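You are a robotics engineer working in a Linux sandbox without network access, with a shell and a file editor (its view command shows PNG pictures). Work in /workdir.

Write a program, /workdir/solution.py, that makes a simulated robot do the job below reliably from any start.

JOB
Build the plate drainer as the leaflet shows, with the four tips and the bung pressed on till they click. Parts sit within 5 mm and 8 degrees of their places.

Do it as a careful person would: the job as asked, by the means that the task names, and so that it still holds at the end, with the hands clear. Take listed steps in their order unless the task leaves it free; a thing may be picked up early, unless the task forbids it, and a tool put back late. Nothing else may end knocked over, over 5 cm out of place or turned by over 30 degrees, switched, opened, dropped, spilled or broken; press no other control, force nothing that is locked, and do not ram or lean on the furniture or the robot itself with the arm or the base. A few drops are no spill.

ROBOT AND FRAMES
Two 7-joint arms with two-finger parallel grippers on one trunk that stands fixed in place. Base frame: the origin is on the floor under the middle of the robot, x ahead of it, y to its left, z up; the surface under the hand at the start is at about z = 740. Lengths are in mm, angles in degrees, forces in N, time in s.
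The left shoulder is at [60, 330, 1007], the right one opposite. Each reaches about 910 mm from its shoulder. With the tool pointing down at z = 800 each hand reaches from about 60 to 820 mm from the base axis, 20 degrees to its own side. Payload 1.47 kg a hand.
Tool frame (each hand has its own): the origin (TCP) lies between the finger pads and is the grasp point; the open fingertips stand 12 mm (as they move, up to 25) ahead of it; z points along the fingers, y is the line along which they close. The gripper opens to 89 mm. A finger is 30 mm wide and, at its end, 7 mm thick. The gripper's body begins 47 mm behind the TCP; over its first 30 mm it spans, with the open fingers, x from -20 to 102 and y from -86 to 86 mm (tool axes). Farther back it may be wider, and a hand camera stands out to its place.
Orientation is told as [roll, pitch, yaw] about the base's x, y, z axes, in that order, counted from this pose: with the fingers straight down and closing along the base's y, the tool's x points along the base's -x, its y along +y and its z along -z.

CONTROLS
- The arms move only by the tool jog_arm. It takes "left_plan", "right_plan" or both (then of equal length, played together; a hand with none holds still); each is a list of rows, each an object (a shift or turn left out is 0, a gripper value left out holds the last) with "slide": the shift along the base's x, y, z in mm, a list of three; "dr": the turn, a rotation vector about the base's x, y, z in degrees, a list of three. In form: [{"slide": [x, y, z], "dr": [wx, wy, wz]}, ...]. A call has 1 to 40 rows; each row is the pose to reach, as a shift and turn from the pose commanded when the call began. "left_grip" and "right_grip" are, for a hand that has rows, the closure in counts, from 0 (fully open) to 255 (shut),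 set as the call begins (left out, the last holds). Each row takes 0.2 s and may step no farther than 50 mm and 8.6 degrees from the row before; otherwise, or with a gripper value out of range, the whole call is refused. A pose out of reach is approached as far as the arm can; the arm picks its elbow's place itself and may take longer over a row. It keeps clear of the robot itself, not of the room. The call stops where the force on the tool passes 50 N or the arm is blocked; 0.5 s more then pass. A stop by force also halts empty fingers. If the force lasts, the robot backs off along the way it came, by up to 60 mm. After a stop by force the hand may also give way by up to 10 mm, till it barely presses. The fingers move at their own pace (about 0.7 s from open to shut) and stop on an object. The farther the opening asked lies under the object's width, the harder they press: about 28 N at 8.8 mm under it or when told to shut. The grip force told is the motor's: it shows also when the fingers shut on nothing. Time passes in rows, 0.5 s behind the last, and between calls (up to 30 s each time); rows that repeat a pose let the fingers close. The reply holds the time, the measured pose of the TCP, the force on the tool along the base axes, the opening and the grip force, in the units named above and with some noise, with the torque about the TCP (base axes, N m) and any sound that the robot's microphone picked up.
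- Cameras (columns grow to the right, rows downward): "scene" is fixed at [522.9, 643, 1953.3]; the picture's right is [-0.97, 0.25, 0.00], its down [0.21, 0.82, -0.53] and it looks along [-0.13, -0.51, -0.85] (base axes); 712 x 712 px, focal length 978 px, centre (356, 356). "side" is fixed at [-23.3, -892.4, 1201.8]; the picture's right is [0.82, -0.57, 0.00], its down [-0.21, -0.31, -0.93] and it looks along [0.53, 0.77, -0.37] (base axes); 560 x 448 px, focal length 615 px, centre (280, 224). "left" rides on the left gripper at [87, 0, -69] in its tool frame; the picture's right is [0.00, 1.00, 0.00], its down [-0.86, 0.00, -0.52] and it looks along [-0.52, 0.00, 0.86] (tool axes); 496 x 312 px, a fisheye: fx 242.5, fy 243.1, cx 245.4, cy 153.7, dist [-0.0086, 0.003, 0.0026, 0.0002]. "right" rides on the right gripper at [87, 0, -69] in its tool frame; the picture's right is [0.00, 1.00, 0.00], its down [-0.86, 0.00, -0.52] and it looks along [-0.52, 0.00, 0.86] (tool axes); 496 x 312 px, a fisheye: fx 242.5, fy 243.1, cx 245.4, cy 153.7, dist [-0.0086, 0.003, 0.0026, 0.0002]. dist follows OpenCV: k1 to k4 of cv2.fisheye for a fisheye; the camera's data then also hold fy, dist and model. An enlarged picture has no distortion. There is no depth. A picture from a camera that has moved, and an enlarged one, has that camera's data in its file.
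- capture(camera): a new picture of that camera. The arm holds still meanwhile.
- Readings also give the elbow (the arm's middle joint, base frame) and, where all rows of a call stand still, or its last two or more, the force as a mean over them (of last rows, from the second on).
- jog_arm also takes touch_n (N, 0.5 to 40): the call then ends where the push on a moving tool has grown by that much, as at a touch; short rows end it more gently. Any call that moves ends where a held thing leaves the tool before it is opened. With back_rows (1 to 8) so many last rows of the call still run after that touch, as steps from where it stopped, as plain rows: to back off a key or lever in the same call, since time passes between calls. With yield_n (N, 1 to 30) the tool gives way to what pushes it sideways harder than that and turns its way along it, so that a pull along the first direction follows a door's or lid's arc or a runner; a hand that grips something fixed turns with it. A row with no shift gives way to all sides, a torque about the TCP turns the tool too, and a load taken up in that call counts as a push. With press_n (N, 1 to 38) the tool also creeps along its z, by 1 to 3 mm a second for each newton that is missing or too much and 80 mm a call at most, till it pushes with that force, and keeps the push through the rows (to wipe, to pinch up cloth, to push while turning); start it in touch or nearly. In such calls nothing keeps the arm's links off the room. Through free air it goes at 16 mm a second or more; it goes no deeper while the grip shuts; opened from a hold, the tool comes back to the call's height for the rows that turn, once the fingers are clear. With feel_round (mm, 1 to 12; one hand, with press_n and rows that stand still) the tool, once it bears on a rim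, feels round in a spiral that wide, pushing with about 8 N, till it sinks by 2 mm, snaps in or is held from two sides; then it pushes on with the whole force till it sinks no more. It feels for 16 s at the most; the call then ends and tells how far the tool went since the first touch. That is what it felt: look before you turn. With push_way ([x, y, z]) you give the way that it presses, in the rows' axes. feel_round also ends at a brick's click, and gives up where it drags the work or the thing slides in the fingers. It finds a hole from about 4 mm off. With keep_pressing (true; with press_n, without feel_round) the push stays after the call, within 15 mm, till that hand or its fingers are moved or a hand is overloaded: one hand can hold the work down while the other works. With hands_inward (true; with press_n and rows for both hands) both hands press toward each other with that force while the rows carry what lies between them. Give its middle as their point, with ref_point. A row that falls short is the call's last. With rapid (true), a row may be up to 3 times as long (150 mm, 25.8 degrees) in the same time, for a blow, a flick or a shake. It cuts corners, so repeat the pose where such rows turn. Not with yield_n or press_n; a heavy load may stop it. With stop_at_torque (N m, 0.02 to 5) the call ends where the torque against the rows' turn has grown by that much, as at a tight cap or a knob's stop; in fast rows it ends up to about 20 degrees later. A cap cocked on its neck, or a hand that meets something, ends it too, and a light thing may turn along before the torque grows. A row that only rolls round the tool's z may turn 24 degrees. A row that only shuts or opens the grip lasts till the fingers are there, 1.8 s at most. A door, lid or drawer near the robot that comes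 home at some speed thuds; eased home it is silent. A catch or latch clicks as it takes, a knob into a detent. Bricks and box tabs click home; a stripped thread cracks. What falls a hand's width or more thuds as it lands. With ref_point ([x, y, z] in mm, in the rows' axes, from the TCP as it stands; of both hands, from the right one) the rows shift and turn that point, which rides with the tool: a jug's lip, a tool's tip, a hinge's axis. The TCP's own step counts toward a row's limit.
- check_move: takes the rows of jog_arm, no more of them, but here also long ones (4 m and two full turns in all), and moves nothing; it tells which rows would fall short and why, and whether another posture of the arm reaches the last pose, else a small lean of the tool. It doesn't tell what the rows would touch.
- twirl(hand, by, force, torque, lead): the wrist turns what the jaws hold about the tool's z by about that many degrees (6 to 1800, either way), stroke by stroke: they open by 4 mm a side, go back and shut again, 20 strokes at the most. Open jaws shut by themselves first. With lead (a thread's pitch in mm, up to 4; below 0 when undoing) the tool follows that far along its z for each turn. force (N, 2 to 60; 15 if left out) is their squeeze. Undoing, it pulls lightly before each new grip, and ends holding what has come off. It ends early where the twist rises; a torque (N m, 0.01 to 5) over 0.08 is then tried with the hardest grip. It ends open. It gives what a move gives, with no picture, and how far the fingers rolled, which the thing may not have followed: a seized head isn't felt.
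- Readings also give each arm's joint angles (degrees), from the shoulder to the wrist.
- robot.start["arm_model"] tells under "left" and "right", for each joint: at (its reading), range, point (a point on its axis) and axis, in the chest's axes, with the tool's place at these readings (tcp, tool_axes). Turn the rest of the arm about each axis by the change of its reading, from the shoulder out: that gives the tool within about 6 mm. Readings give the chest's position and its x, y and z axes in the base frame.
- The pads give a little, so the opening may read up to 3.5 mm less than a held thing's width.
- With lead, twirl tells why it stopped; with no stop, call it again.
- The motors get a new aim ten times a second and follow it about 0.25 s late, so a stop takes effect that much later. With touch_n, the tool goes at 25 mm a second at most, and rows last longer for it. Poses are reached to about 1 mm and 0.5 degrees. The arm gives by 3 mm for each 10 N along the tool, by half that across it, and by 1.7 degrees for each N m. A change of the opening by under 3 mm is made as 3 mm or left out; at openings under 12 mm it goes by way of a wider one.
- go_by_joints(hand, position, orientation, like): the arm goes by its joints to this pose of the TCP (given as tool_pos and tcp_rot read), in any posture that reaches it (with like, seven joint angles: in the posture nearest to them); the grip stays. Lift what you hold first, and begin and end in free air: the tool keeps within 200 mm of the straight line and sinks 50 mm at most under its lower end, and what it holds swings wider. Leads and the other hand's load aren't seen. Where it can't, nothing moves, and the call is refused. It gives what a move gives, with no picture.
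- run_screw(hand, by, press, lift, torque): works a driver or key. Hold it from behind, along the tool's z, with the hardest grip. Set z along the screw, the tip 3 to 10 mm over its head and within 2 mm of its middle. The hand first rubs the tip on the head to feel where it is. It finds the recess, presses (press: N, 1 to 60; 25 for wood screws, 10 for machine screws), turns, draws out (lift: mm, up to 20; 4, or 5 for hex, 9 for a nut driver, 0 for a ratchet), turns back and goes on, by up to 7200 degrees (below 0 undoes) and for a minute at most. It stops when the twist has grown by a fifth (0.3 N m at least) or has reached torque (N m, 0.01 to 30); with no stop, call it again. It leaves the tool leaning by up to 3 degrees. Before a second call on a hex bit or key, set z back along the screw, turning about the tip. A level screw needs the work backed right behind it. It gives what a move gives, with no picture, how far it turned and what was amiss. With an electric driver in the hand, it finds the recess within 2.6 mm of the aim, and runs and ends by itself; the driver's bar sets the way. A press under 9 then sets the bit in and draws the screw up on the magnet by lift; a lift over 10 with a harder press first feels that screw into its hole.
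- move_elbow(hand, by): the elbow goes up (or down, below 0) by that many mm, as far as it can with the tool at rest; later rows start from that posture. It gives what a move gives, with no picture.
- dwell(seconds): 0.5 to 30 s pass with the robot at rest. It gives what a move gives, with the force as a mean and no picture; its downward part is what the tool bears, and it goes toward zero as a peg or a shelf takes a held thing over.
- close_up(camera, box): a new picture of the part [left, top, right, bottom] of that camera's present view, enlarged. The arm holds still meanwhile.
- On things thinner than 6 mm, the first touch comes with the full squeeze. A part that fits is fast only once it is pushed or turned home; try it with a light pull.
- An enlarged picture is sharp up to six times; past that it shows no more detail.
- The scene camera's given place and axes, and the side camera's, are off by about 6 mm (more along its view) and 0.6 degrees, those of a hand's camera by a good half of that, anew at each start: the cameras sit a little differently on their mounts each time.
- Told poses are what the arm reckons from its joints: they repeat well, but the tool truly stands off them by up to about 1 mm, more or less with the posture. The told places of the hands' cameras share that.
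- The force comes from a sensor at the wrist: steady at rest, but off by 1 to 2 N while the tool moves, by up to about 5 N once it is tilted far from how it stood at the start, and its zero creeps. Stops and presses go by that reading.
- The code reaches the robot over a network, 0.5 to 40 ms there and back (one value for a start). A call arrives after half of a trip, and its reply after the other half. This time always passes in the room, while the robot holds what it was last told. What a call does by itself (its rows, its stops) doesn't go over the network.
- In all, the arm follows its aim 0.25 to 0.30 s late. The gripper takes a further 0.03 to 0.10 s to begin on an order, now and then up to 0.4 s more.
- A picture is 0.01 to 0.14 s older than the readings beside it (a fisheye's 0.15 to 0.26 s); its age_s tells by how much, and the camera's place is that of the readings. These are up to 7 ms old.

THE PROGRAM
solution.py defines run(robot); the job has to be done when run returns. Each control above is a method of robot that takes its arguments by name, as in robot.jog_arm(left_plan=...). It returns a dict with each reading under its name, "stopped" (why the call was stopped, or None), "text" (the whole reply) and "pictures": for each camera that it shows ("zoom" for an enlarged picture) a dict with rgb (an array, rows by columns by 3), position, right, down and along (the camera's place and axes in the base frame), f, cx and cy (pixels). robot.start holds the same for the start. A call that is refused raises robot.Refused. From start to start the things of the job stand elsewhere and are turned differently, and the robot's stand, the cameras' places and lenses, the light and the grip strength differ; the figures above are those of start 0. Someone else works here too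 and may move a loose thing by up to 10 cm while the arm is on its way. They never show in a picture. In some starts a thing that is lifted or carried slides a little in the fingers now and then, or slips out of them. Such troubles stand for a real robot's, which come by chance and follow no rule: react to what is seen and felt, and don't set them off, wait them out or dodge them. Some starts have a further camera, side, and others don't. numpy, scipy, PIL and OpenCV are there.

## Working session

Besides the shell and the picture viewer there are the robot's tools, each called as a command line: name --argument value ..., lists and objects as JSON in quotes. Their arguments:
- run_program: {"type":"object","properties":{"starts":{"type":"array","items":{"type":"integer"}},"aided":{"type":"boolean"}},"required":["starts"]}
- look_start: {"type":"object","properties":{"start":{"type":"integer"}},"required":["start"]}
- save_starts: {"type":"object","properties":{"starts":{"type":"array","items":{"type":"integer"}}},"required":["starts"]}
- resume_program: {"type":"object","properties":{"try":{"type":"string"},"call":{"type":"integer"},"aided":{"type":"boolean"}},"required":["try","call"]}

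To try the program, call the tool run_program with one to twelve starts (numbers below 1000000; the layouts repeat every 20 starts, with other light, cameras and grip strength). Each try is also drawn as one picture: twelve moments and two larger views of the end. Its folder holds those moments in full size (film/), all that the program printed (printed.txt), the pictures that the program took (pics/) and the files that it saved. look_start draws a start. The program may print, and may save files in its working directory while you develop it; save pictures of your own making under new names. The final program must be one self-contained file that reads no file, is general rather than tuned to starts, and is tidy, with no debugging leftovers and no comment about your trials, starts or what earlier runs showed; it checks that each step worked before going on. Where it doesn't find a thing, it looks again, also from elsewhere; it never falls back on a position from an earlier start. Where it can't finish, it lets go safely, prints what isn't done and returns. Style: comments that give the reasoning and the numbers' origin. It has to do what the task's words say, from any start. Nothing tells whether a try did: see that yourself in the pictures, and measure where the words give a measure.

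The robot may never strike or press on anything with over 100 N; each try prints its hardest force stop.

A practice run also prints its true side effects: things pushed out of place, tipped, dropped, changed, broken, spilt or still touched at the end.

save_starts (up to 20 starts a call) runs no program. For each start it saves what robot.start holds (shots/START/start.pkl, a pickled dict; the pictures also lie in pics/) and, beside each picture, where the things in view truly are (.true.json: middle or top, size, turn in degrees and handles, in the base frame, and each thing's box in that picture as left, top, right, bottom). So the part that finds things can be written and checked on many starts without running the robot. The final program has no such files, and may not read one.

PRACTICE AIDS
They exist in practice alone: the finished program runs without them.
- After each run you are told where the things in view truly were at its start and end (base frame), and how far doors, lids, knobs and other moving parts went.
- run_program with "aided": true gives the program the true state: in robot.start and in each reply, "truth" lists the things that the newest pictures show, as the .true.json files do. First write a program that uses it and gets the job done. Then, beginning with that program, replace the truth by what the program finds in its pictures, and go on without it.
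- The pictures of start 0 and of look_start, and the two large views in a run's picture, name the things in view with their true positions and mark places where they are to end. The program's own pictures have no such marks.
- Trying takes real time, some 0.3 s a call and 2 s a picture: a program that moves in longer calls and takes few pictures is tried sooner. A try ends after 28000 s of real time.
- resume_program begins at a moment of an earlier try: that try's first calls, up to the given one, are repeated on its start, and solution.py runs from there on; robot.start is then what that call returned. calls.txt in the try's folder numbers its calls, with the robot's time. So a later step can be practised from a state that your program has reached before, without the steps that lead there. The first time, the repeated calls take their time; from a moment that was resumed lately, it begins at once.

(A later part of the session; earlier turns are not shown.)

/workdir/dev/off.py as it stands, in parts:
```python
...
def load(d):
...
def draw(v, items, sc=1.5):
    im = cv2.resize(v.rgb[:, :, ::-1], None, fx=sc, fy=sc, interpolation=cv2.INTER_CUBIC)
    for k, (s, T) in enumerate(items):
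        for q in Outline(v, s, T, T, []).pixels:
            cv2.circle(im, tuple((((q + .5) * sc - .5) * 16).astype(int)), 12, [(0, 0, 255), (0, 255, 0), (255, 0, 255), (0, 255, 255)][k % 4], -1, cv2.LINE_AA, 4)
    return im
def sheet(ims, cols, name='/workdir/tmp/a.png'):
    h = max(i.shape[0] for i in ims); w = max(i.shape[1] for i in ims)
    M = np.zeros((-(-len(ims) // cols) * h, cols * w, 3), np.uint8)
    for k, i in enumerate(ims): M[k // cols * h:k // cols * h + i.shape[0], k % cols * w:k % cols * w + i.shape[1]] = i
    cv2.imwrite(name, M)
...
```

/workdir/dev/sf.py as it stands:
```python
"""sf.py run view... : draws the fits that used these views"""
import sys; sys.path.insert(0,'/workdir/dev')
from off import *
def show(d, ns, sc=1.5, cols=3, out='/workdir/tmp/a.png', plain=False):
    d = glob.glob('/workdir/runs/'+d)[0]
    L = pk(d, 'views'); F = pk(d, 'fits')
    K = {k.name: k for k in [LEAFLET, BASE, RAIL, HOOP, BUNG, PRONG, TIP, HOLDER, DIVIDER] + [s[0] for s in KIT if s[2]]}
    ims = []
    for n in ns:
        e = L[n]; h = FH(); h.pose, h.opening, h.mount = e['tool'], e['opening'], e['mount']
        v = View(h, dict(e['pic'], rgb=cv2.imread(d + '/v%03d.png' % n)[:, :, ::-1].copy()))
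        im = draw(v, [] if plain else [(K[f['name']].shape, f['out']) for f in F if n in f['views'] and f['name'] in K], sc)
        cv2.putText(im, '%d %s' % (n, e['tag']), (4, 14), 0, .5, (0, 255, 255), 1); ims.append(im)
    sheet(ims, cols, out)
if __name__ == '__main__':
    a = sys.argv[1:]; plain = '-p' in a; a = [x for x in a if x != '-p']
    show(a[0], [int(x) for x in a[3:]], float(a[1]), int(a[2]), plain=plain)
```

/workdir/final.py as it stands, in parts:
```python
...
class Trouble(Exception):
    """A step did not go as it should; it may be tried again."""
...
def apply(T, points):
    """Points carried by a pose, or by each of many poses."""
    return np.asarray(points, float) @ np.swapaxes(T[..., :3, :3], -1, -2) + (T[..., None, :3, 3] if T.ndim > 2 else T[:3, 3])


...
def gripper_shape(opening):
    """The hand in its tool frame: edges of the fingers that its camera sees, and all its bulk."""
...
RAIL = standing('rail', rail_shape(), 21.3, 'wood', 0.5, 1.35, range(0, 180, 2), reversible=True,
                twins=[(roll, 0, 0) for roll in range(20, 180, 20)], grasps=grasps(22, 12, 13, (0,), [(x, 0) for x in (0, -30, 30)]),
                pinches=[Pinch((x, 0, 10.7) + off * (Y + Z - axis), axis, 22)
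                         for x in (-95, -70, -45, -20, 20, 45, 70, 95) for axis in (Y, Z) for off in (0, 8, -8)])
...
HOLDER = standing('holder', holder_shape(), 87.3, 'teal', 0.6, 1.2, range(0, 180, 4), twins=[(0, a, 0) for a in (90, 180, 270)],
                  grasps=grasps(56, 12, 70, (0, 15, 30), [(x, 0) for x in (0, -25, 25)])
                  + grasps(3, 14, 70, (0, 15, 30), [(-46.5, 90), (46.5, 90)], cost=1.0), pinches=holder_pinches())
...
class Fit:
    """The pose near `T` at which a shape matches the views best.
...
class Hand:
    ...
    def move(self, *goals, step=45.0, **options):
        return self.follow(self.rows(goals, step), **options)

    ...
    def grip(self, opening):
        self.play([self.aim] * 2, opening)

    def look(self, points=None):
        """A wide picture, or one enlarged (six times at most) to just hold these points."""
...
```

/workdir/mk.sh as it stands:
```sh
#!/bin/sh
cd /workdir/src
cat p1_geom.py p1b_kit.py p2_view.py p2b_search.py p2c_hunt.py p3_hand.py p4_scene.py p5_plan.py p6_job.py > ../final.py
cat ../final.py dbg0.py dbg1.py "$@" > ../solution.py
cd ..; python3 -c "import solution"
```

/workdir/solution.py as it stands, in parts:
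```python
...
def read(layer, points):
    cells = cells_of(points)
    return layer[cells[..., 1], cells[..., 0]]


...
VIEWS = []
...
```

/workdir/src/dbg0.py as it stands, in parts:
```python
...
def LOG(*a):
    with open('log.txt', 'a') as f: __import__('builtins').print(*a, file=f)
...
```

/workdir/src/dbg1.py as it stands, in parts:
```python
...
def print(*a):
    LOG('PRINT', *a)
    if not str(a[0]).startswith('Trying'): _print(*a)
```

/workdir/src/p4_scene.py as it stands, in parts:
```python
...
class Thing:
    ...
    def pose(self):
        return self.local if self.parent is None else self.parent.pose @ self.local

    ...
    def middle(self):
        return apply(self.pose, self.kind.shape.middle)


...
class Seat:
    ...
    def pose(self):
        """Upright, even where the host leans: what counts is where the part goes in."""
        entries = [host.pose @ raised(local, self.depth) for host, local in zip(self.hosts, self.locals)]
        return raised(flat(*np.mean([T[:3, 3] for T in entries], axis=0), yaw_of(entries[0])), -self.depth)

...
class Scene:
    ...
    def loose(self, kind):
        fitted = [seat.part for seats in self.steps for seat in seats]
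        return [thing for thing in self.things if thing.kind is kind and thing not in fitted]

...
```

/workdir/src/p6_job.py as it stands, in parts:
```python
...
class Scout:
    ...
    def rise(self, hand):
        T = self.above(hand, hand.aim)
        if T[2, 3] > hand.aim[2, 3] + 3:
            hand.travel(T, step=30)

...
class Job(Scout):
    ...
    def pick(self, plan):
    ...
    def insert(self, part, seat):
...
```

```bash
cd /workdir; ls runs | sed 's/_.*//' | sort | uniq -c | tr '\n' ' '; echo; grep -H 'TROUBLE' runs/0{1[5-9],2[0-8]}_*/log.txt | grep 'moved\|not where\|met some\|not shut' | sed 's/runs.//; s/.log.txt:!! TROUBLE in//' | awk '{k=$1; $1=""; a[k]=a[k] ";" $0} END {for (k in a) print k, a[k]}' | sort | cut -c1-220
```

```text
      1 002       1 003       1 004       4 005       1 006       1 007      10 008       2 009       3 010       4 011       1 012       6 013       1 014       1 015       2 016       2 017       4 018       4 019      12 020       4 021       1 022       4 023      12 024       4 025       6 026       8 027      12 028       1 029 
019_start10 ; pick the hoop is not where it was; pick the fingers met something on their way to the hoop; pick the fingers met something on their way to the hoop; pick the fingers did not shut on the hoop; pick the hoop 
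019_start7 ; pick the fingers did not shut on the rail; pick the fingers did not shut on the rail; pick the rail is not where it was; hand_over jog_arm was refused: row 1 steps farther than a row can; nothing moved; pick
020_start11 ; insert the base had been moved; insert the base had been moved; insert the base had been moved; insert jog_arm was refused: row 1 steps farther than a row can; nothing moved
020_start16 ; pick the bung is not where it was
021_start1 ; set_down jog_arm was refused: row 1 steps farther than a row can; nothing moved
021_start11 ; insert jog_arm was refused: row 1 steps farther than a row can; nothing moved; insert jog_arm was refused: row 1 steps farther than a row can; nothing moved; set_down jog_arm was refused: row 1 steps farthe
021_start12 ; pick the fingers met something on their way to the rail
021_start13 ; pick the prong is not where it was; hand_over jog_arm was refused: row 1 steps farther than a row can; nothing moved; set_down jog_arm was refused: row 1 steps farther than a row can; nothing moved; set_dow
023_start1 ; pick the fingers did not shut on the bung; hand_over go_by_joints was refused: it found no way there; nothing moved
023_start11 ; pick the divider is not where it was
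025_start13 ; pick the fingers met something on their way to the prong
026_start11 ; pick the fingers met something on their way to the tip; pick the fingers did not shut on the tip
026_start3 ; pick the fingers did not shut on the bung; pick the fingers did not shut on the bung; pick the fingers did not shut on the bung; pick the fingers did not shut on the bung; pick the fingers did not shut on th
026_start5 ; pick the tip is not where it was
028_start36 ; pick the hoop stand had been moved; pick the hoop is not where it was
028_start53 ; pick the fingers met something on their way to the rail
```

```bash
cd /workdir; sed -n '/^class Fit/,/^def \|^class [A-EG-Z]/p' src/p2_view.py; sed -n '/    def around/,/    def find_again/p' src/p6_job.py; grep -n -A8 'RAIL = \|def rail' src/p1b_kit.py | head -50
```

```text
class Fit:
    """The pose near `T` at which a shape matches the views best.

    `play` is how far it may be off (one standard deviation): shifts along and turns about `axes`.
    `support` is the share of the expected outline that is really there, and `information` the
    inverse covariance that the pictures alone give.
    """

    def __init__(self, shape, T, views, play, axes=None, others=()):
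        self.axes = T @ pose(shape.edges[:, :3].mean(0)) if axes is None else axes
        self.shape, self.first, self.views, self.others = shape, T, views, others
        self.play, self.change = np.maximum(play, 1e-3), np.zeros(6)
        self.support, self.seen, self.information = 0.0, 0, np.zeros((6, 6))
        self.sample()
        for reach in (1.6, 1.1, 0.8, 0.7):
            self.refine(reach)

    @property
    def pose(self):
        return self.axes @ pose(self.change[:3], self.change[3:]) @ inv(self.axes) @ self.first

    def outlines(self):
        T, axes = self.pose, self.axes @ pose(self.change[:3])
        found = [Outline(view, self.shape, T, axes, self.others) for view in self.views]
        return [outline for outline in found if len(outline.pixels) > 3]

    def sample(self):
        """Try poses all over the play, so that refining does not settle on a neighbouring edge."""
        tables = []
        for o in self.outlines():
            span = int(min(3 * norm(o.shifts * self.play, axis=1).max(), 150)) + 3
            few = slice(None, None, 1 + len(o.pixels) // 400)
            likeness = o.view.profiles(o.pixels[few], o.normals[few], np.arange(-span, span + 1.0))[1]
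            tables.append((likeness, o.shifts[few], span, np.median(o.scale)))
        random = np.random.default_rng(0)
        for spread, blur in ((1.2, 0.8), (0.5, 0.5), (0.2, 0.3)) if tables else ():
            tries = np.vstack([self.change, self.change + spread * self.play * random.normal(size=(2500, 6))])
            score = []
            for likeness, shifts, span, scale in tables:
                smooth = cv2.GaussianBlur(likeness, (0, 1), max(blur * scale, 0.7))
                columns = np.clip(np.rint(tries @ shifts.T).astype(int) + span, 0, 2 * span)
                score.append(smooth[np.arange(len(shifts)), columns])
            self.change = tries[(np.hstack(score).mean(1) - 0.003 * ((tries / self.play) ** 2).sum(1)).argmax()]

    def refine(self, reach):
        outlines = self.outlines()
        if not outlines:
            return
        offset, clear = map(np.concatenate, zip(*(o.nearest_edges(reach) for o in outlines)))
        shifts, scale = np.vstack([o.shifts for o in outlines]), np.concatenate([o.scale for o in outlines])
        # Neighbouring points share their errors (chamfers, blur), so each counts as good to 0.6 mm only.
        trust = clear / (1 + (0.6 * scale) ** 2)
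        step = np.zeros(6)
        for _ in range(6):
            miss = (offset - shifts @ step) / np.maximum(0.35 * reach * scale, 0.5)
            weighted = shifts.T * trust / (1 + miss ** 2)
            self.information = weighted @ shifts
            step = np.linalg.solve(self.information + np.diag(self.play ** -2.0),
                                   weighted @ offset - self.change / self.play ** 2)
        self.change = self.change + step
        self.seen, self.support = len(clear), np.mean(clear / (1 + (miss / 2.5) ** 4))


def shift_over_hole(view, shape, T, hole):
    def around(self, thing):
        """The (shape, pose) of all that may hide a thing."""
        others = self.scene.others(thing) + [(gripper_shape(hand.opening), hand.pose) for hand in self.hands]
        return [(shape, T) for shape, T in others if norm(T[:3, 3] - thing.middle) < 330]

    def measure(self, thing, views, play, least, start=None):
        """Fit a thing where it should be, turning about its foot. True, and its pose is updated, if it is there."""
        T = thing.pose if start is None else start
        axes = None if thing.fallen else T
        fit = Fit(thing.kind.shape, T, views, np.array(play) * (1, 1, 1, 1, 1, thing.kind.turns == 2), axes, self.around(thing))
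        there = fit.seen > 12 and fit.support > least
        if there:
            thing.put(fit.pose, thing.parent)
        return there

    def measure_on_table(self, thing, views, least=0.5):
        level = flat(*thing.pose[:2, 3], TABLE, yaw_of(thing.pose))
        return self.measure(thing, views, (2, 2, 0.6, 0.15, 0.15, 1), least, level)

    def find_again(self, thing):
106:RAIL = standing('rail', rail_shape(), 21.3, 'wood', 0.5, 1.35, range(0, 180, 2), reversible=True,
107-                twins=[(roll, 0, 0) for roll in range(20, 180, 20)], grasps=grasps(22, 12, 13, (0,), [(x, 0) for x in (0, -30, 30)]),
108-                pinches=[Pinch((x, 0, 10.7) + off * (Y + Z - axis), axis, 22)
109-                         for x in (-95, -70, -45, -20, 20, 45, 70, 95) for axis in (Y, Z) for off in (0, 8, -8)])
110-HOOP = Kind('hoop', hoop_shape(), grasps=grasps(4.8, 11, 95, (0,)) + grasps(4.8, 11, 95, (12,), cost=2), pinches=hoop_pinches())
111-BUNG = standing('bung', bung_shape(), 21, 'dark', 0.3, 0.55, turns=24, twins=ANY_SIDE, press=24,
112-                grasps=grasps(24, 13, 12, (0, 15, -15)),
113-                pinches=round_pinches((0, 0, 4), Z, 15.2) + round_pinches((0, 0, 15), Z, 24)
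114-                + [Pinch((0, 0, 10.5), Z, 21.5)] + slanted_pinches(bung_shape()))
```

```bash
cd /workdir; cat src/e_slide.py; cat dev/off.py | head -60; cat tmp/b1.py | head -20; sed -n '/    def look/,/^    def [a-km-z]/p' src/p3_hand.py; sed -n '/^def rail_shape/,/^def /p' src/p1b_kit.py; grep -n -B1 -A6 '^HOLDER' src/p1b_kit.py
```

```text
# deliberate wrong beliefs about the held part, as after a slide
import random as _r2
_grab = Job.grab
SL = dict(rng=None, p=0.35)
def grab(self, hand, part, grasp):
    _grab(self, hand, part, grasp)
    rng = SL['rng'] = SL['rng'] or _r2.Random(int(self.base.pose[1, 3] * 1000))
    if rng.random() < SL['p']:
        x, z, a = rng.uniform(-3, 3), rng.uniform(-5, 0), rng.uniform(-6, 6)
        part.local = pose((x, 0, z + 17), (0, a, 0)) @ pose((0, 0, -17)) @ part.local; LOG('   SLID %.1f %.1f %.1f' % (x, z, a))
Job.grab = grab
"""Offline harness: loads the program's sources and the saved views of a run."""
import pickle, glob, time, json, sys, os
def build(*names):
    return ''.join(open('/workdir/src/%s.py' % n).read() for n in names)
exec(compile(build('p1_geom', 'p1b_kit', 'p2_view', 'p2b_search', 'p2c_hunt', 'p3_hand', 'p4_scene', 'p5_plan', 'p6_job'), 'lib', 'exec'))
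np.set_printoptions(suppress=True, precision=2, linewidth=170)
class FH: pass
def pk(d, name):
    if os.path.exists(d + '/%s.pkl' % name): return pickle.load(open(d + '/%s.pkl' % name, 'rb'))
    out = []
    with open(d + '/%s.pks' % name, 'rb') as f:
        while f.peek(1): out.append(pickle.load(f))
    return out
def load(d):
    L = pk(d, 'views'); H = {}; V = []
    for n, e in enumerate(L):
        h = H.get(e['hand'])
        if h is None:
            h = H[e['hand']] = FH(); h.name = e['hand']; h.mount = e['mount']; h.grey = np.array([128., 128, 128]); h.told = e['mount']
        h.pose, h.opening = e['tool'], e['opening']
        v = View(h, dict(e['pic'], rgb=cv2.imread(d + '/v%03d.png' % n)[:, :, ::-1].copy())); v.tag = e['tag']; v.n = n; v.e = e; V.append(v)
    return H, V
def truth(st):
    T = {}
    for f in glob.glob('/workdir/shots/%d/pics/*.true.json' % (st % 20)):
        for t in json.load(open(f))['things']: T[t['name'], tuple(t['centre'])] = t
    return list(T.values())
def draw(v, items, sc=1.5):
    im = cv2.resize(v.rgb[:, :, ::-1], None, fx=sc, fy=sc, interpolation=cv2.INTER_CUBIC)
    for k, (s, T) in enumerate(items):
        for q in Outline(v, s, T, T, []).pixels:
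            cv2.circle(im, tuple((((q + .5) * sc - .5) * 16).astype(int)), 12, [(0, 0, 255), (0, 255, 0), (255, 0, 255), (0, 255, 255)][k % 4], -1, cv2.LINE_AA, 4)
    return im
def sheet(ims, cols, name='/workdir/tmp/a.png'):
    h = max(i.shape[0] for i in ims); w = max(i.shape[1] for i in ims)
    M = np.zeros((-(-len(ims) // cols) * h, cols * w, 3), np.uint8)
    for k, i in enumerate(ims): M[k // cols * h:k // cols * h + i.shape[0], k % cols * w:k % cols * w + i.shape[1]] = i
    cv2.imwrite(name, M)
RUNS = sorted(glob.glob('/workdir/runs/00[78]_start*'), key=lambda d: int(d.split('start')[1]))

KINDS = {k.name: k for k in [LEAFLET, BASE, RAIL, HOOP, BUNG, PRONG, TIP, HOLDER, DIVIDER] + [s[0] for s in KIT if s[2]]}
class Rb:
    class Refused(Exception): pass
def job_at(d, n):
    """A Job as it stood at snapshot n of a run."""
    S = pk(d, 'snaps')[n]; r = Rb(); r.start = pickle.load(open('/workdir/shots/0/start.pkl', 'rb')); j = Job(r); sc = j.scene
    for k in ('clutter', 'safe'): setattr(sc, k, np.unpackbits(S[k])[:GRID[..., 0].size].reshape(GRID.shape[:2]))
    for e in S['things']:
        t = Thing(KINDS[e['kind']], e['pose']); t.lost, t.fallen = e['lost'], e['fallen']; sc.things.append(t)
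    j.base = sc.things[0]; sc.steps = leaflet_steps(j.base); seats = list(itertools.chain(*sc.steps))
    for e, t in zip(S['things'], sc.things):
        pass
    for kind in (RAIL, HOOP, BUNG, PRONG, TIP, HOLDER, DIVIDER):
        for e, t in zip(S['things'], sc.things):
            if e['seat'] is not None and t.kind is kind: min([s for s in seats if s.kind is kind and all(s.hosts)], key=lambda s: norm(apply(s.pose, kind.shape.middle) - t.middle)).part = t
    return j, S
import sys; sys.path.insert(0, "/workdir"); from dev.off import *
import sys
def setup(d):
    H, V = load(d)
    j, S = job_at(d, 0)
    for v in V: pass
    for name, h in H.items():
        h.grey = S['grey'][name]
        h.mount = [v for v in V[:S['view']] if v.hand is h][-1].e['mount']
    return H, V, j, S
if __name__ == '__main__':
  for d in sys.argv[1:]:
    d = 'runs/' + d
    H, V, j, S = setup(d)
    L = open(d + '/log.txt').read()
    sv = [v for v in V[:S['view']] if v.tag.startswith('survey') or v.n < 2]
    print(d, [(v.n, v.tag) for v in V[:S['view']]])
    others = [(t.kind.shape, t.pose) for t in j.scene.things if t.kind not in (BUNG, TIP)]
    for m, f in search(BUNG.look, sv, 8, others): print('  %.2f %.2f' % (m, f.support), np.round(f.pose[:3, 3]))
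    def look(self, points=None):
        """A wide picture, or one enlarged (six times at most) to just hold these points."""
        if points is None:
            return View(self, self.call('capture', camera=self.name)['pictures'][self.name])
        wide = View(self, self.lens)
        pixels = np.clip(wide.project(points), 0, wide.size)
        half = np.clip(np.ptp(pixels, axis=0).max() / 2 + 12, wide.size[0] / 12, wide.size[1] / 2)
        middle = np.clip((pixels.min(0) + pixels.max(0)) / 2, half, wide.size - half)
        box = [int(v) for v in (*(middle - half), *(middle + half))]
        return View(self, self.call('close_up', camera=self.name, box=box)['pictures']['zoom'])
121-               + [Pinch((0, 0, 9), Z, 18.5)] + slanted_pinches(tip_shape()))
122:HOLDER = standing('holder', holder_shape(), 87.3, 'teal', 0.6, 1.2, range(0, 180, 4), twins=[(0, a, 0) for a in (90, 180, 270)],
123-                  grasps=grasps(56, 12, 70, (0, 15, 30), [(x, 0) for x in (0, -25, 25)])
124-                  + grasps(3, 14, 70, (0, 15, 30), [(-46.5, 90), (46.5, 90)], cost=1.0), pinches=holder_pinches())
125-DIVIDER = Kind('divider', divider_shape(), colour='grey', reversible=True, grasps=grasps(4, 12, 88, (0, 15, 28)),
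126-               pinches=[Pinch((0, 0, z), X, 48) for z in (15, 33, 50, 68, 86)]
127-               + [Pinch((x, 0, z), Y, 4) for x in (-16, 16) for z in (10, 35, 66, 91)])
128-
```

```bash
cd /workdir; cat src/dbg1.py | head -50; cat > src/e_off.py <<'E'
# pictures of a rail that is gripped off its middle
import pickle as _pk
def _grab2(self, hand, part, grasp):
    T0, P0 = hand.aim, part.pose
    for s in (0, 15, 30, 45, 60, 90, -15, -30, -45, -60, -90) if part.kind is RAIL else (0, 20, 35, -20, -35):
        T = T0 @ pose((s, 0, 0))
        if hand.move(T, step=8, touch_n=3): LOG('   touched at %d' % s); continue
        hand.grip(0)
        believed = hand.pose @ inv(T0) @ P0
        LOG('   OFF %s %d' % (part.kind.name, s)); hand.look(); hand.look(apply(believed, part.kind.shape.edges[:, :3]))
        with open('off.pks', 'ab') as f: _pk.dump(dict(kind=part.kind.name, s=s, n=len(DBG['views']) if 'DBG' in globals() else None, believed=believed, t=hand.state['t'], pose=hand.pose), f)
        hand.grip(grasp.opening)
    hand.move(T0, step=8, touch_n=3)
    raise Trouble('done')
def _build(self):
    Job.grab = _grab2
    for kind in (RAIL, HOLDER):
        seat = [s for s in itertools.chain(*self.scene.steps) if s.kind is kind][0]
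        if kind is RAIL:
            rails = sorted(self.scene.loose(RAIL), key=lambda t: t.middle[1]); rails[1].lost = True
        plan = self.planner.plan(seat)
        with contextlib.suppress(Trouble): self.pick(plan)
        self.rise(plan.hand)
Job.build = _build
E
grep -n -A3 'def loose' src/p4_scene.py
```

```text
import traceback
_fit = Fit.__init__
QUIET = [0]
def fit_init(self, shape, T, views, play, axes=None, others=()):
    _fit(self, shape, T, views, play, axes, others)
    if not QUIET[0]:
        name = next((k.name for k in ALLK if k.shape is shape), 'other')
        LOG('     fit', name, [getattr(v, 'n', -1) for v in views], 'sup %.2f n %d' % (self.support, self.seen), np.round(self.change, 1).tolist())
        FITS.append(dict(name=name, T=T, views=[getattr(v, 'n', -1) for v in views], play=play, axes=self.axes, out=self.pose, support=self.support,
                         others=[(next((k.name for k in ALLK if k.shape is s), None), w) for s, w in others]))
        DUMP('fits', FITS[-1])
FITS = []
Fit.__init__ = fit_init
ALLK = [LEAFLET, BASE, RAIL, HOOP, BUNG, PRONG, TIP, HOLDER, DIVIDER] + [s[0] for s in KIT if s[2]]
_search = search
def search(look, views, count, others, *a, **k):
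    QUIET[0] += 1; r = _search(look, views, count, others, *a, **k); QUIET[0] -= 1
    LOG('  search', look.colour, look.height, [('%.2f/%.2f' % (m, f.support), np.round(twist(f.pose)).astype(int).tolist()) for m, f in r])
    return r
def _wrap(name, C=None):
    C = C or Job; f = getattr(C, name)
    def g(self, *a, **k):
        kind = next((x.kind.name for x in a if hasattr(x, 'kind')), '') or next((x.part.kind.name for x in a if isinstance(x, Plan)), '')
        TAG[0] = name + ' ' + kind
        LOG('==', name, kind, 't=%.0f' % self.hands[0].state['t'])
        t0 = time.process_time()
        if name in ('locate', 'plan', 'inspect'): snap(name)
        try: r = f(self, *a, **k)
        except Trouble as t: LOG('!! TROUBLE in', name, t); raise
        if isinstance(r, Plan): LOG('   plan', r.hand.name, 'cost %.1f' % r.cost, 'lean %.0f' % tilt_of(r.grasp.tool @ DOWN), 'at', np.round(r.part.pose[:3, 3]).tolist(), 'w', r.grasp.width, 'world lean %.0f' % tilt_of(r.part.pose @ r.grasp.tool @ DOWN), 'SHOVE %s' % np.round(r.stroke) if r.stroke is not None else 'HANDOVER' if r.taker else 'SETDOWN' if r.via is not None else '', '%.1fs' % (time.process_time() - t0))
        return r
    setattr(C, name, g)
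for _n in ('calibrate', 'survey', 'pick', 'insert', 'find_again', 'locate', 'hand_over', 'set_down', 'inspect', 'shove'): _wrap(_n)
_wrap('plan', Planner)
JOB, SNAPS = [], []
_init = Job.__init__
def init(self, robot): _init(self, robot); JOB.append(self)
Job.__init__ = init
def snap(name):
    j = JOB[0]; sc = j.scene; seats = list(itertools.chain(*sc.steps))
    SNAPS.append(dict(what=name, view=len(VIEWS), grey={h.name: h.grey for h in j.hands}, hands=[h.pose for h in j.hands], clutter=np.packbits(sc.clutter), safe=np.packbits(sc.safe),
        things=[dict(kind=t.kind.name, pose=t.pose, lost=t.lost, fallen=t.fallen, stand=t.parent is not None, seat=next((k for k, s in enumerate(seats) if s.part is t), None)) for t in sc.things]))
    DUMP('snaps', SNAPS[-1]); LOG('   snap', len(SNAPS) - 1)
_guesses = Volume.guesses
def guesses(self, count):
    r = _guesses(self, count); LOG('   guesses', [('%.2f' % s, np.round(apply(T, self.kind.shape.middle)).astype(int).tolist()) for s, T in r]); return r
Volume.guesses = guesses
_ff = fit_fallen
def fit_fallen(kind, T, views, others, shift, twins=()):
    QUIET[0] += 1; r = _ff(kind, T, views, others, shift, twins); QUIET[0] -= 1
95:    def loose(self, kind):
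96-        fitted = [seat.part for seats in self.steps for seat in seats]
97-        return [thing for thing in self.things if thing.kind is kind and thing not in fitted]
98-
```

```bash
cd /workdir; python3 - <<'E'
s=open('src/e_off.py').read()
s=s.replace("n=len(DBG['views']) if 'DBG' in globals() else None","n=len(VIEWS) - 2")
s=s.replace("""        if kind is RAIL:
            rails = sorted(self.scene.loose(RAIL), key=lambda t: t.middle[1]); rails[1].lost = True
""","""        self.scene.loose = lambda k: sorted([t for t in self.scene.things if t.kind is k], key=lambda t: t.middle[1])[:1]
""")
open('src/e_off.py','w').write(s)
E
./mk.sh e_off.py; python3 -c "
import ast;ast.parse(open('solution.py').read())"
```

```text
(no output)
```

run_program --starts '[36,13,2]'

```text
start 36: the program ran to its end; ended at 257 s after 198 calls; force stops 0; side effects: none; picture: runs/030_start36/film.png
truly, at the start (base frame, mm): drip base middle [554.0, 2.0, 754.0], turned -92.0 degrees; hoop rail middle [391.0, 121.0, 751.0], turned -97.0 degrees; hoop rail middle [386.0, -140.0, 751.0], turned 97.0 degrees; plate hoop middle [458.0, 280.0, 798.0], turned 0.0 degrees; plate hoop middle [492.0, 280.0, 798.0], turned 0.0 degrees; plate hoop middle [526.0, 280.0, 798.0], turned 0.0 degrees; plate hoop middle [560.0, 280.0, 798.0], turned 0.0 degrees; plate hoop middle [594.0, 280.0, 798.0], turned 0.0 degrees; plate hoop middle [628.0, 280.0, 798.0], turned 0.0 degrees; glass prong middle [533.0, -217.0, 801.0], turned -90.0 degrees; glass prong middle [577.0, -218.0, 801.0], turned -90.0 degrees; glass prong middle [621.0, -218.0, 801.0], turned -90.0 degrees; glass prong middle [665.0, -218.0, 801.0], turned -90.0 degrees; cutlery holder middle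 [792.0, -261.0, 784.0], turned 73.0 degrees; cutlery divider middle [520.0, -298.0, 795.0], turned -101.0 degrees; cutlery divider middle [555.0, -305.0, 795.0], turned -101.0 degrees
truly, at the end (base frame, mm): drip base middle [554.0, 2.0, 754.0], turned -92.0 degrees; hoop rail middle [391.0, 121.0, 751.0], turned -97.0 degrees; hoop rail middle [325.0, -118.0, 751.0], turned 92.0 degrees; plate hoop middle [458.0, 280.0, 798.0], turned 0.0 degrees; plate hoop middle [492.0, 280.0, 798.0], turned 0.0 degrees; plate hoop middle [526.0, 280.0, 798.0], turned 0.0 degrees; plate hoop middle [560.0, 280.0, 798.0], turned 0.0 degrees; plate hoop middle [594.0, 280.0, 798.0], turned 0.0 degrees; plate hoop middle [628.0, 280.0, 798.0], turned 0.0 degrees; glass prong middle [533.0, -217.0, 801.0], turned -90.0 degrees; glass prong middle [577.0, -218.0, 801.0], turned -90.0 degrees; glass prong middle [621.0, -218.0, 801.0], turned -90.0 degrees; glass prong middle [665.0, -218.0, 801.0], turned -90.0 degrees; cutlery holder middle [792.0, -263.0, 784.0], turned 72.0 degrees; cutlery divider middle [520.0, -298.0, 795.0], turned -101.0 degrees; cutlery divider middle [555.0, -305.0, 795.0], turned -101.0 degrees
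The plate drainer is built.

start 13: the program ran to its end; ended at 263 s after 212 calls; force stops 0; side effects: none; picture: runs/030_start13/film.png
truly, at the start (base frame, mm): drip base middle [558.0, 5.0, 754.0], turned -93.0 degrees; hoop rail middle [377.0, 149.0, 751.0], turned -95.0 degrees; hoop rail middle [362.0, -118.0, 751.0], turned -74.0 degrees; plate hoop middle [458.0, 280.0, 798.0], turned 0.0 degrees; plate hoop middle [492.0, 280.0, 798.0], turned 0.0 degrees; plate hoop middle [526.0, 280.0, 798.0], turned 0.0 degrees; plate hoop middle [560.0, 280.0, 798.0], turned 0.0 degrees; plate hoop middle [594.0, 280.0, 798.0], turned 0.0 degrees; plate hoop middle [628.0, 280.0, 798.0], turned 0.0 degrees; glass prong middle [479.0, -203.0, 801.0], turned -89.0 degrees; glass prong middle [523.0, -203.0, 801.0], turned -89.0 degrees; glass prong middle [567.0, -202.0, 801.0], turned -89.0 degrees; glass prong middle [611.0, -201.0, 801.0], turned -89.0 degrees; cutlery holder middle [756.0, -268.0, 784.0], turned 29.0 degrees; cutlery divider middle [576.0, -280.0, 795.0], turned -106.0 degrees; cutlery divider middle [611.0, -290.0, 795.0], turned -106.0 degrees
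truly, at the end (base frame, mm): drip base middle [558.0, 5.0, 754.0], turned -93.0 degrees; hoop rail middle [377.0, 149.0, 751.0], turned -95.0 degrees; hoop rail middle [363.0, -118.0, 751.0], turned -74.0 degrees; plate hoop middle [458.0, 280.0, 798.0], turned 0.0 degrees; plate hoop middle [492.0, 280.0, 798.0], turned 0.0 degrees; plate hoop middle [526.0, 280.0, 798.0], turned 0.0 degrees; plate hoop middle [560.0, 280.0, 798.0], turned 0.0 degrees; plate hoop middle [594.0, 280.0, 798.0], turned 0.0 degrees; plate hoop middle [628.0, 280.0, 798.0], turned 0.0 degrees; glass prong middle [479.0, -203.0, 801.0], turned -89.0 degrees; glass prong middle [523.0, -203.0, 801.0], turned -89.0 degrees; glass prong middle [567.0, -202.0, 801.0], turned -89.0 degrees; glass prong middle [611.0, -201.0, 801.0], turned -89.0 degrees; cutlery holder middle [739.0, -274.0, 784.0], turned 16.0 degrees; cutlery divider middle [576.0, -280.0, 795.0], turned -106.0 degrees; cutlery divider middle [611.0, -290.0, 795.0], turned -106.0 degrees
The plate drainer is built.

start 2: the program ran to its end; ended at 373 s after 309 calls; force stops 0; side effects: none; picture: runs/030_start2/film.png
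truly, at the start (base frame, mm): drip base middle [583.0, -93.0, 754.0], turned -89.0 degrees; hoop rail middle [379.0, 16.0, 751.0], turned -93.0 degrees; hoop rail middle [354.0, -247.0, 751.0], turned -107.0 degrees; plate hoop middle [468.0, 151.0, 798.0], turned 7.0 degrees; plate hoop middle [502.0, 155.0, 798.0], turned 7.0 degrees; plate hoop middle [536.0, 159.0, 798.0], turned 7.0 degrees; plate hoop middle [570.0, 163.0, 798.0], turned 7.0 degrees; plate hoop middle [603.0, 167.0, 798.0], turned 7.0 degrees; plate hoop middle [637.0, 171.0, 798.0], turned 7.0 degrees; glass prong middle [502.0, -312.0, 801.0], turned -88.0 degrees; glass prong middle [546.0, -311.0, 801.0], turned -88.0 degrees; glass prong middle [590.0, -310.0, 801.0], turned -88.0 degrees; glass prong middle [634.0, -308.0, 801.0], turned -88.0 degrees; cutlery holder middle [744.0, -403.0, 784.0], turned -177.0 degrees; cutlery divider middle [458.0, -408.0, 795.0], turned -75.0 degrees; cutlery divider middle [493.0, -399.0, 795.0], turned -75.0 degrees
truly, at the end (base frame, mm): drip base middle [568.0, -119.0, 754.0], turned -89.0 degrees; hoop rail middle [379.0, 16.0, 751.0], turned -93.0 degrees; hoop rail middle [353.0, -248.0, 751.0], turned -107.0 degrees; plate hoop middle [468.0, 151.0, 798.0], turned 7.0 degrees; plate hoop middle [502.0, 155.0, 798.0], turned 7.0 degrees; plate hoop middle [536.0, 159.0, 798.0], turned 7.0 degrees; plate hoop middle [570.0, 163.0, 798.0], turned 7.0 degrees; plate hoop middle [603.0, 167.0, 798.0], turned 7.0 degrees; plate hoop middle [637.0, 171.0, 798.0], turned 7.0 degrees; glass prong middle [502.0, -312.0, 801.0], turned -88.0 degrees; glass prong middle [546.0, -311.0, 801.0], turned -88.0 degrees; glass prong middle [590.0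, -310.0, 801.0], turned -88.0 degrees; glass prong middle [634.0, -308.0, 801.0], turned -88.0 degrees; cutlery holder middle [727.0, -408.0, 784.0], turned -163.0 degrees; cutlery divider middle [458.0, -408.0, 795.0], turned -75.0 degrees; cutlery divider middle [493.0, -399.0, 795.0], turned -75.0 degrees
The plate drainer is built.
```

```bash
cd /workdir; grep -h 'TROUBLE\|touched at' runs/030_*/log.txt | cut -c1-150; cat > tmp/o1.py <<'E'
import sys; sys.path.insert(0,'/workdir/tmp'); from b1 import *
ims=[]
for d in sys.argv[1:]:
    d='runs/'+d
    H,V=load(d); S=pk(d,'snaps')[0]
    for name,h in H.items():
        h.grey=S['grey'][name]; h.mount=[v for v in V[:S['view']] if v.hand is h][-1].e['mount']
    for e in pk(d,'off'):
        k=KINDS[e['kind']]; w,z=V[e['n']],V[e['n']+1]
        others=[(gripper_shape(w.e['opening']), w.e['tool'])]
        ax=w.e['tool']@pose((0,0,17))
        out=[]
        for views in ([w],[z]):
            f=Fit(k.shape,e['believed'],views,(1,.5,1,.8,.8,.3),ax,others); out.append('%.2f/%d'%(f.support,f.seen))
        t0=time.time()
        sh=[(Fit(k.shape,ax@pose((s,0,0))@inv(ax)@e['believed'],[w],(4,.5,1,.8,.8,.3),ax,others).support,s) for s in range(-90,91,15) if s]
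        print(d[-8:],e['kind'],e['s'],out,'best other %.2f at %d'%max(sh),'%.1fs'%(time.time()-t0))
        if d.endswith('13') and e['s'] in (0,30,-30,20): ims+= [draw(w,[(k.shape,e['believed'])],0.85)]
sheet(ims,3)
E
python3 tmp/o1.py 030_start13 030_start2
```

```text
!! TROUBLE in pick done
!! TROUBLE in pick done
!! TROUBLE in pick done
!! TROUBLE in pick done
!! TROUBLE in pick done
!! TROUBLE in pick done
_start13 rail 0 ['0.93/171', '0.94/182'] best other 0.93 at 15 0.3s
_start13 rail 15 ['0.51/172', '0.51/181'] best other 0.93 at -15 0.3s
_start13 rail 30 ['0.76/171', '0.73/180'] best other 0.91 at -30 0.3s
_start13 rail 45 ['0.43/168', '0.42/182'] best other 0.84 at -45 0.3s
_start13 rail 60 ['0.64/172', '0.60/182'] best other 0.90 at -45 0.3s
_start13 rail 90 ['0.50/172', '0.48/182'] best other 0.89 at -90 0.3s
_start13 rail -15 ['0.48/172', '0.49/182'] best other 0.89 at 15 0.3s
_start13 rail -30 ['0.72/171', '0.71/181'] best other 0.91 at 30 0.3s
_start13 rail -45 ['0.39/163', '0.40/180'] best other 0.90 at 45 0.3s
_start13 rail -60 ['0.57/171', '0.56/182'] best other 0.92 at 60 0.3s
_start13 rail -90 ['0.43/172', '0.46/180'] best other 0.91 at 90 0.3s
_start13 holder 0 ['0.56/162', '0.61/162'] best other 0.83 at -15 0.3s
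_start13 holder 20 ['0.14/158', '0.19/166'] best other 0.83 at -15 0.3s
_start13 holder 35 ['0.10/158', '0.19/168'] best other 0.62 at -30 0.3s
_start13 holder -20 ['0.28/165', '0.32/158'] best other 0.65 at -15 0.3s
_start13 holder -35 ['0.40/161', '0.39/160'] best other 0.60 at -15 0.3s
0_start2 rail 0 ['0.96/146', '0.97/149'] best other 0.96 at 15 0.3s
0_start2 rail 15 ['0.49/146', '0.51/149'] best other 0.96 at -15 0.3s
0_start2 rail 30 ['0.87/145', '0.87/149'] best other 0.96 at -30 0.3s
0_start2 rail 45 ['0.48/146', '0.50/149'] best other 0.97 at -45 0.3s
0_start2 rail 60 ['0.76/146', '0.74/149'] best other 0.96 at -45 0.3s
0_start2 rail 90 ['0.58/144', '0.56/149'] best other 0.92 at -75 0.3s
0_start2 rail -15 ['0.46/145', '0.50/149'] best other 0.95 at 15 0.3s
0_start2 rail -30 ['0.71/145', '0.71/149'] best other 0.96 at 30 0.3s
0_start2 rail -45 ['0.40/146', '0.41/149'] best other 0.95 at 45 0.3s
0_start2 rail -60 ['0.56/146', '0.57/149'] best other 0.97 at 60 0.3s
0_start2 rail -90 ['0.50/146', '0.51/149'] best other 0.96 at 90 0.3s
0_start2 holder 0 ['0.92/159', '0.92/159'] best other 0.92 at 15 0.3s
0_start2 holder 20 ['0.41/159', '0.37/159'] best other 0.91 at -15 0.3s
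0_start2 holder 35 ['0.46/158', '0.63/156'] best other 0.85 at -15 0.3s
0_start2 holder -20 ['0.76/161', '0.85/161'] best other 0.77 at 15 0.3s
0_start2 holder -35 ['0.60/161', '0.70/162'] best other 0.62 at 15 0.3s
```

View /workdir/tmp/a.png

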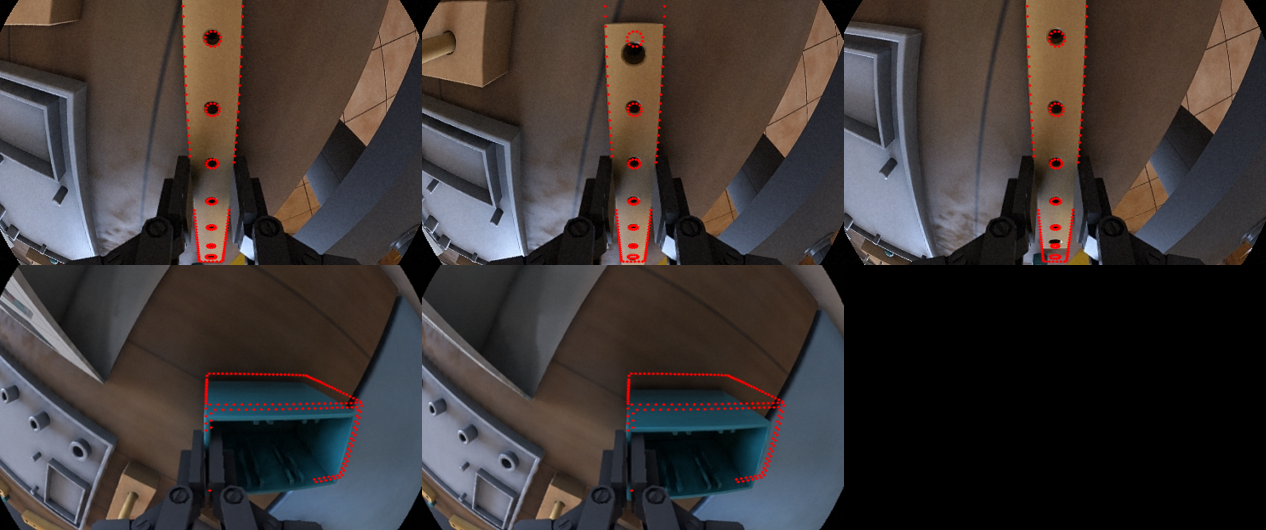

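```bash
cd /workdir; sed -n '/== plan holder/,/OFF holder 20/p' runs/030_start13/log.txt | cut -c1-200; python3 dev/sf.py 030_start13 0.8 3 $(sed -n '/== plan holder/,/OFF holder 20/p' runs/030_start13/log.txt | grep -o 'look v[0-9]*' | sed 's/look v0*//' | head -3)
```

```text
== plan holder t=223
   snap 1
   plan right cost 6.1 lean 15 at [757.0, -269.0, 740.0] w 3 world lean 15  0.2s
== pick holder t=223
   l t226.9 n15 [329.5, 499.7, 1030.4] hd30 ln0 miss [-0.6, 0.0, -0.4, 0.1, -0.0, -0.0] F [0.2, 0.1, -0.4] op 33.5 J[6, -37, -29, 134, -18, 79, 16] P[363, 0, 75, -2]  
   r t230.2 n13 [729.2, -230.9, 912.3] hd29 ln15 miss [0.0, -0.2, -0.0, 0.2, -0.3, -0.2] F [0.7, -0.2, -0.5] op 16.8 J[-6, 34, 17, 84, -5, 49, -18] P[559, 7, 48, 26]  
   look v055 right pick holder
     fit holder [55] sup 0.94 n 197 [-0.3, 0.4, 1.1, -0.2, 0.0, 0.3]
   r t231.4 n2 [727.5, -232.2, 882.7] hd29 ln15 miss [-1.1, -0.1, 0.1, 0.0, 0.0, 0.1] F [0.6, 0.4, -1.0] op 16.8 J[-6, 35, 17, 87, -5, 44, -18] P[549, 8, 43, 27]  
   look v056 right pick holder
     fit holder [56] sup 0.94 n 195 [0.6, 0.1, 0.3, -0.1, 0.0, 0.1]
   r t232.7 n3 [728.3, -231.0, 862.2] hd29 ln15 miss [0.2, -0.2, 0.2, 0.0, 0.1, 0.2] F [0.3, 0.2, -0.8] op 16.8 J[-6, 37, 16, 88, -6, 41, -18] P[547, 8, 41, 27]  
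   r t234.8 n8 [728.5, -231.9, 834.9] hd29 ln15 miss [0.0, 0.6, -0.3, 0.0, 0.1, 0.2] F [0.6, 0.0, -0.3] op 16.8 J[-5, 39, 16, 89, -6, 38, -18] P[544, 8, 38, 28] {'touch_n': 4} 
   r t235.8 n2 [728.6, -231.8, 835.1] hd29 ln15 miss [0.2, 0.3, -0.3, 0.0, 0.0, 0.1] F [0.6, -0.1, -0.3] op 16.8 J[-5, 39, 16, 89, -6, 38, -18] P[544, 8, 38, 28] {'touch_n': 3} 
   r t236.9 n2 [728.5, -231.7, 835.1] hd29 ln15 miss [0.1, 0.0, -0.2, -0.0, 0.0, -0.2] F [0.9, 0.0, -0.2] op 2.8 J[-5, 39, 16, 89, -6, 38, -18] P[544, 8, 38, 28]  
   OFF holder 0
   look v057 right pick holder
   look v058 right pick holder
   r t238.1 n2 [728.5, -231.7, 835.0] hd29 ln15 miss [0.0, 0.0, 0.0, -0.0, 0.0, -0.1] F [0.7, 0.1, -0.3] op 16.8 J[-5, 39, 16, 89, -6, 38, -18] P[544, 8, 38, 28]  
   r t239.7 n4 [744.7, -222.1, 839.8] hd29 ln15 miss [-0.4, -0.4, 0.0, -0.0, 0.0, -0.2] F [0.8, 0.0, -1.0] op 16.8 J[-4, 42, 15, 83, -7, 41, -18] P[561, 8, 41, 26] {'touch_n': 3} 
   r t240.8 n2 [744.7, -222.1, 839.8] hd29 ln15 miss [-0.2, -0.2, 0.0, -0.0, 0.1, -0.1] F [0.9, 0.2, -1.0] op 2.8 J[-4, 42, 15, 83, -7, 41, -18] P[561, 8, 40, 26]  
   OFF holder 20
```

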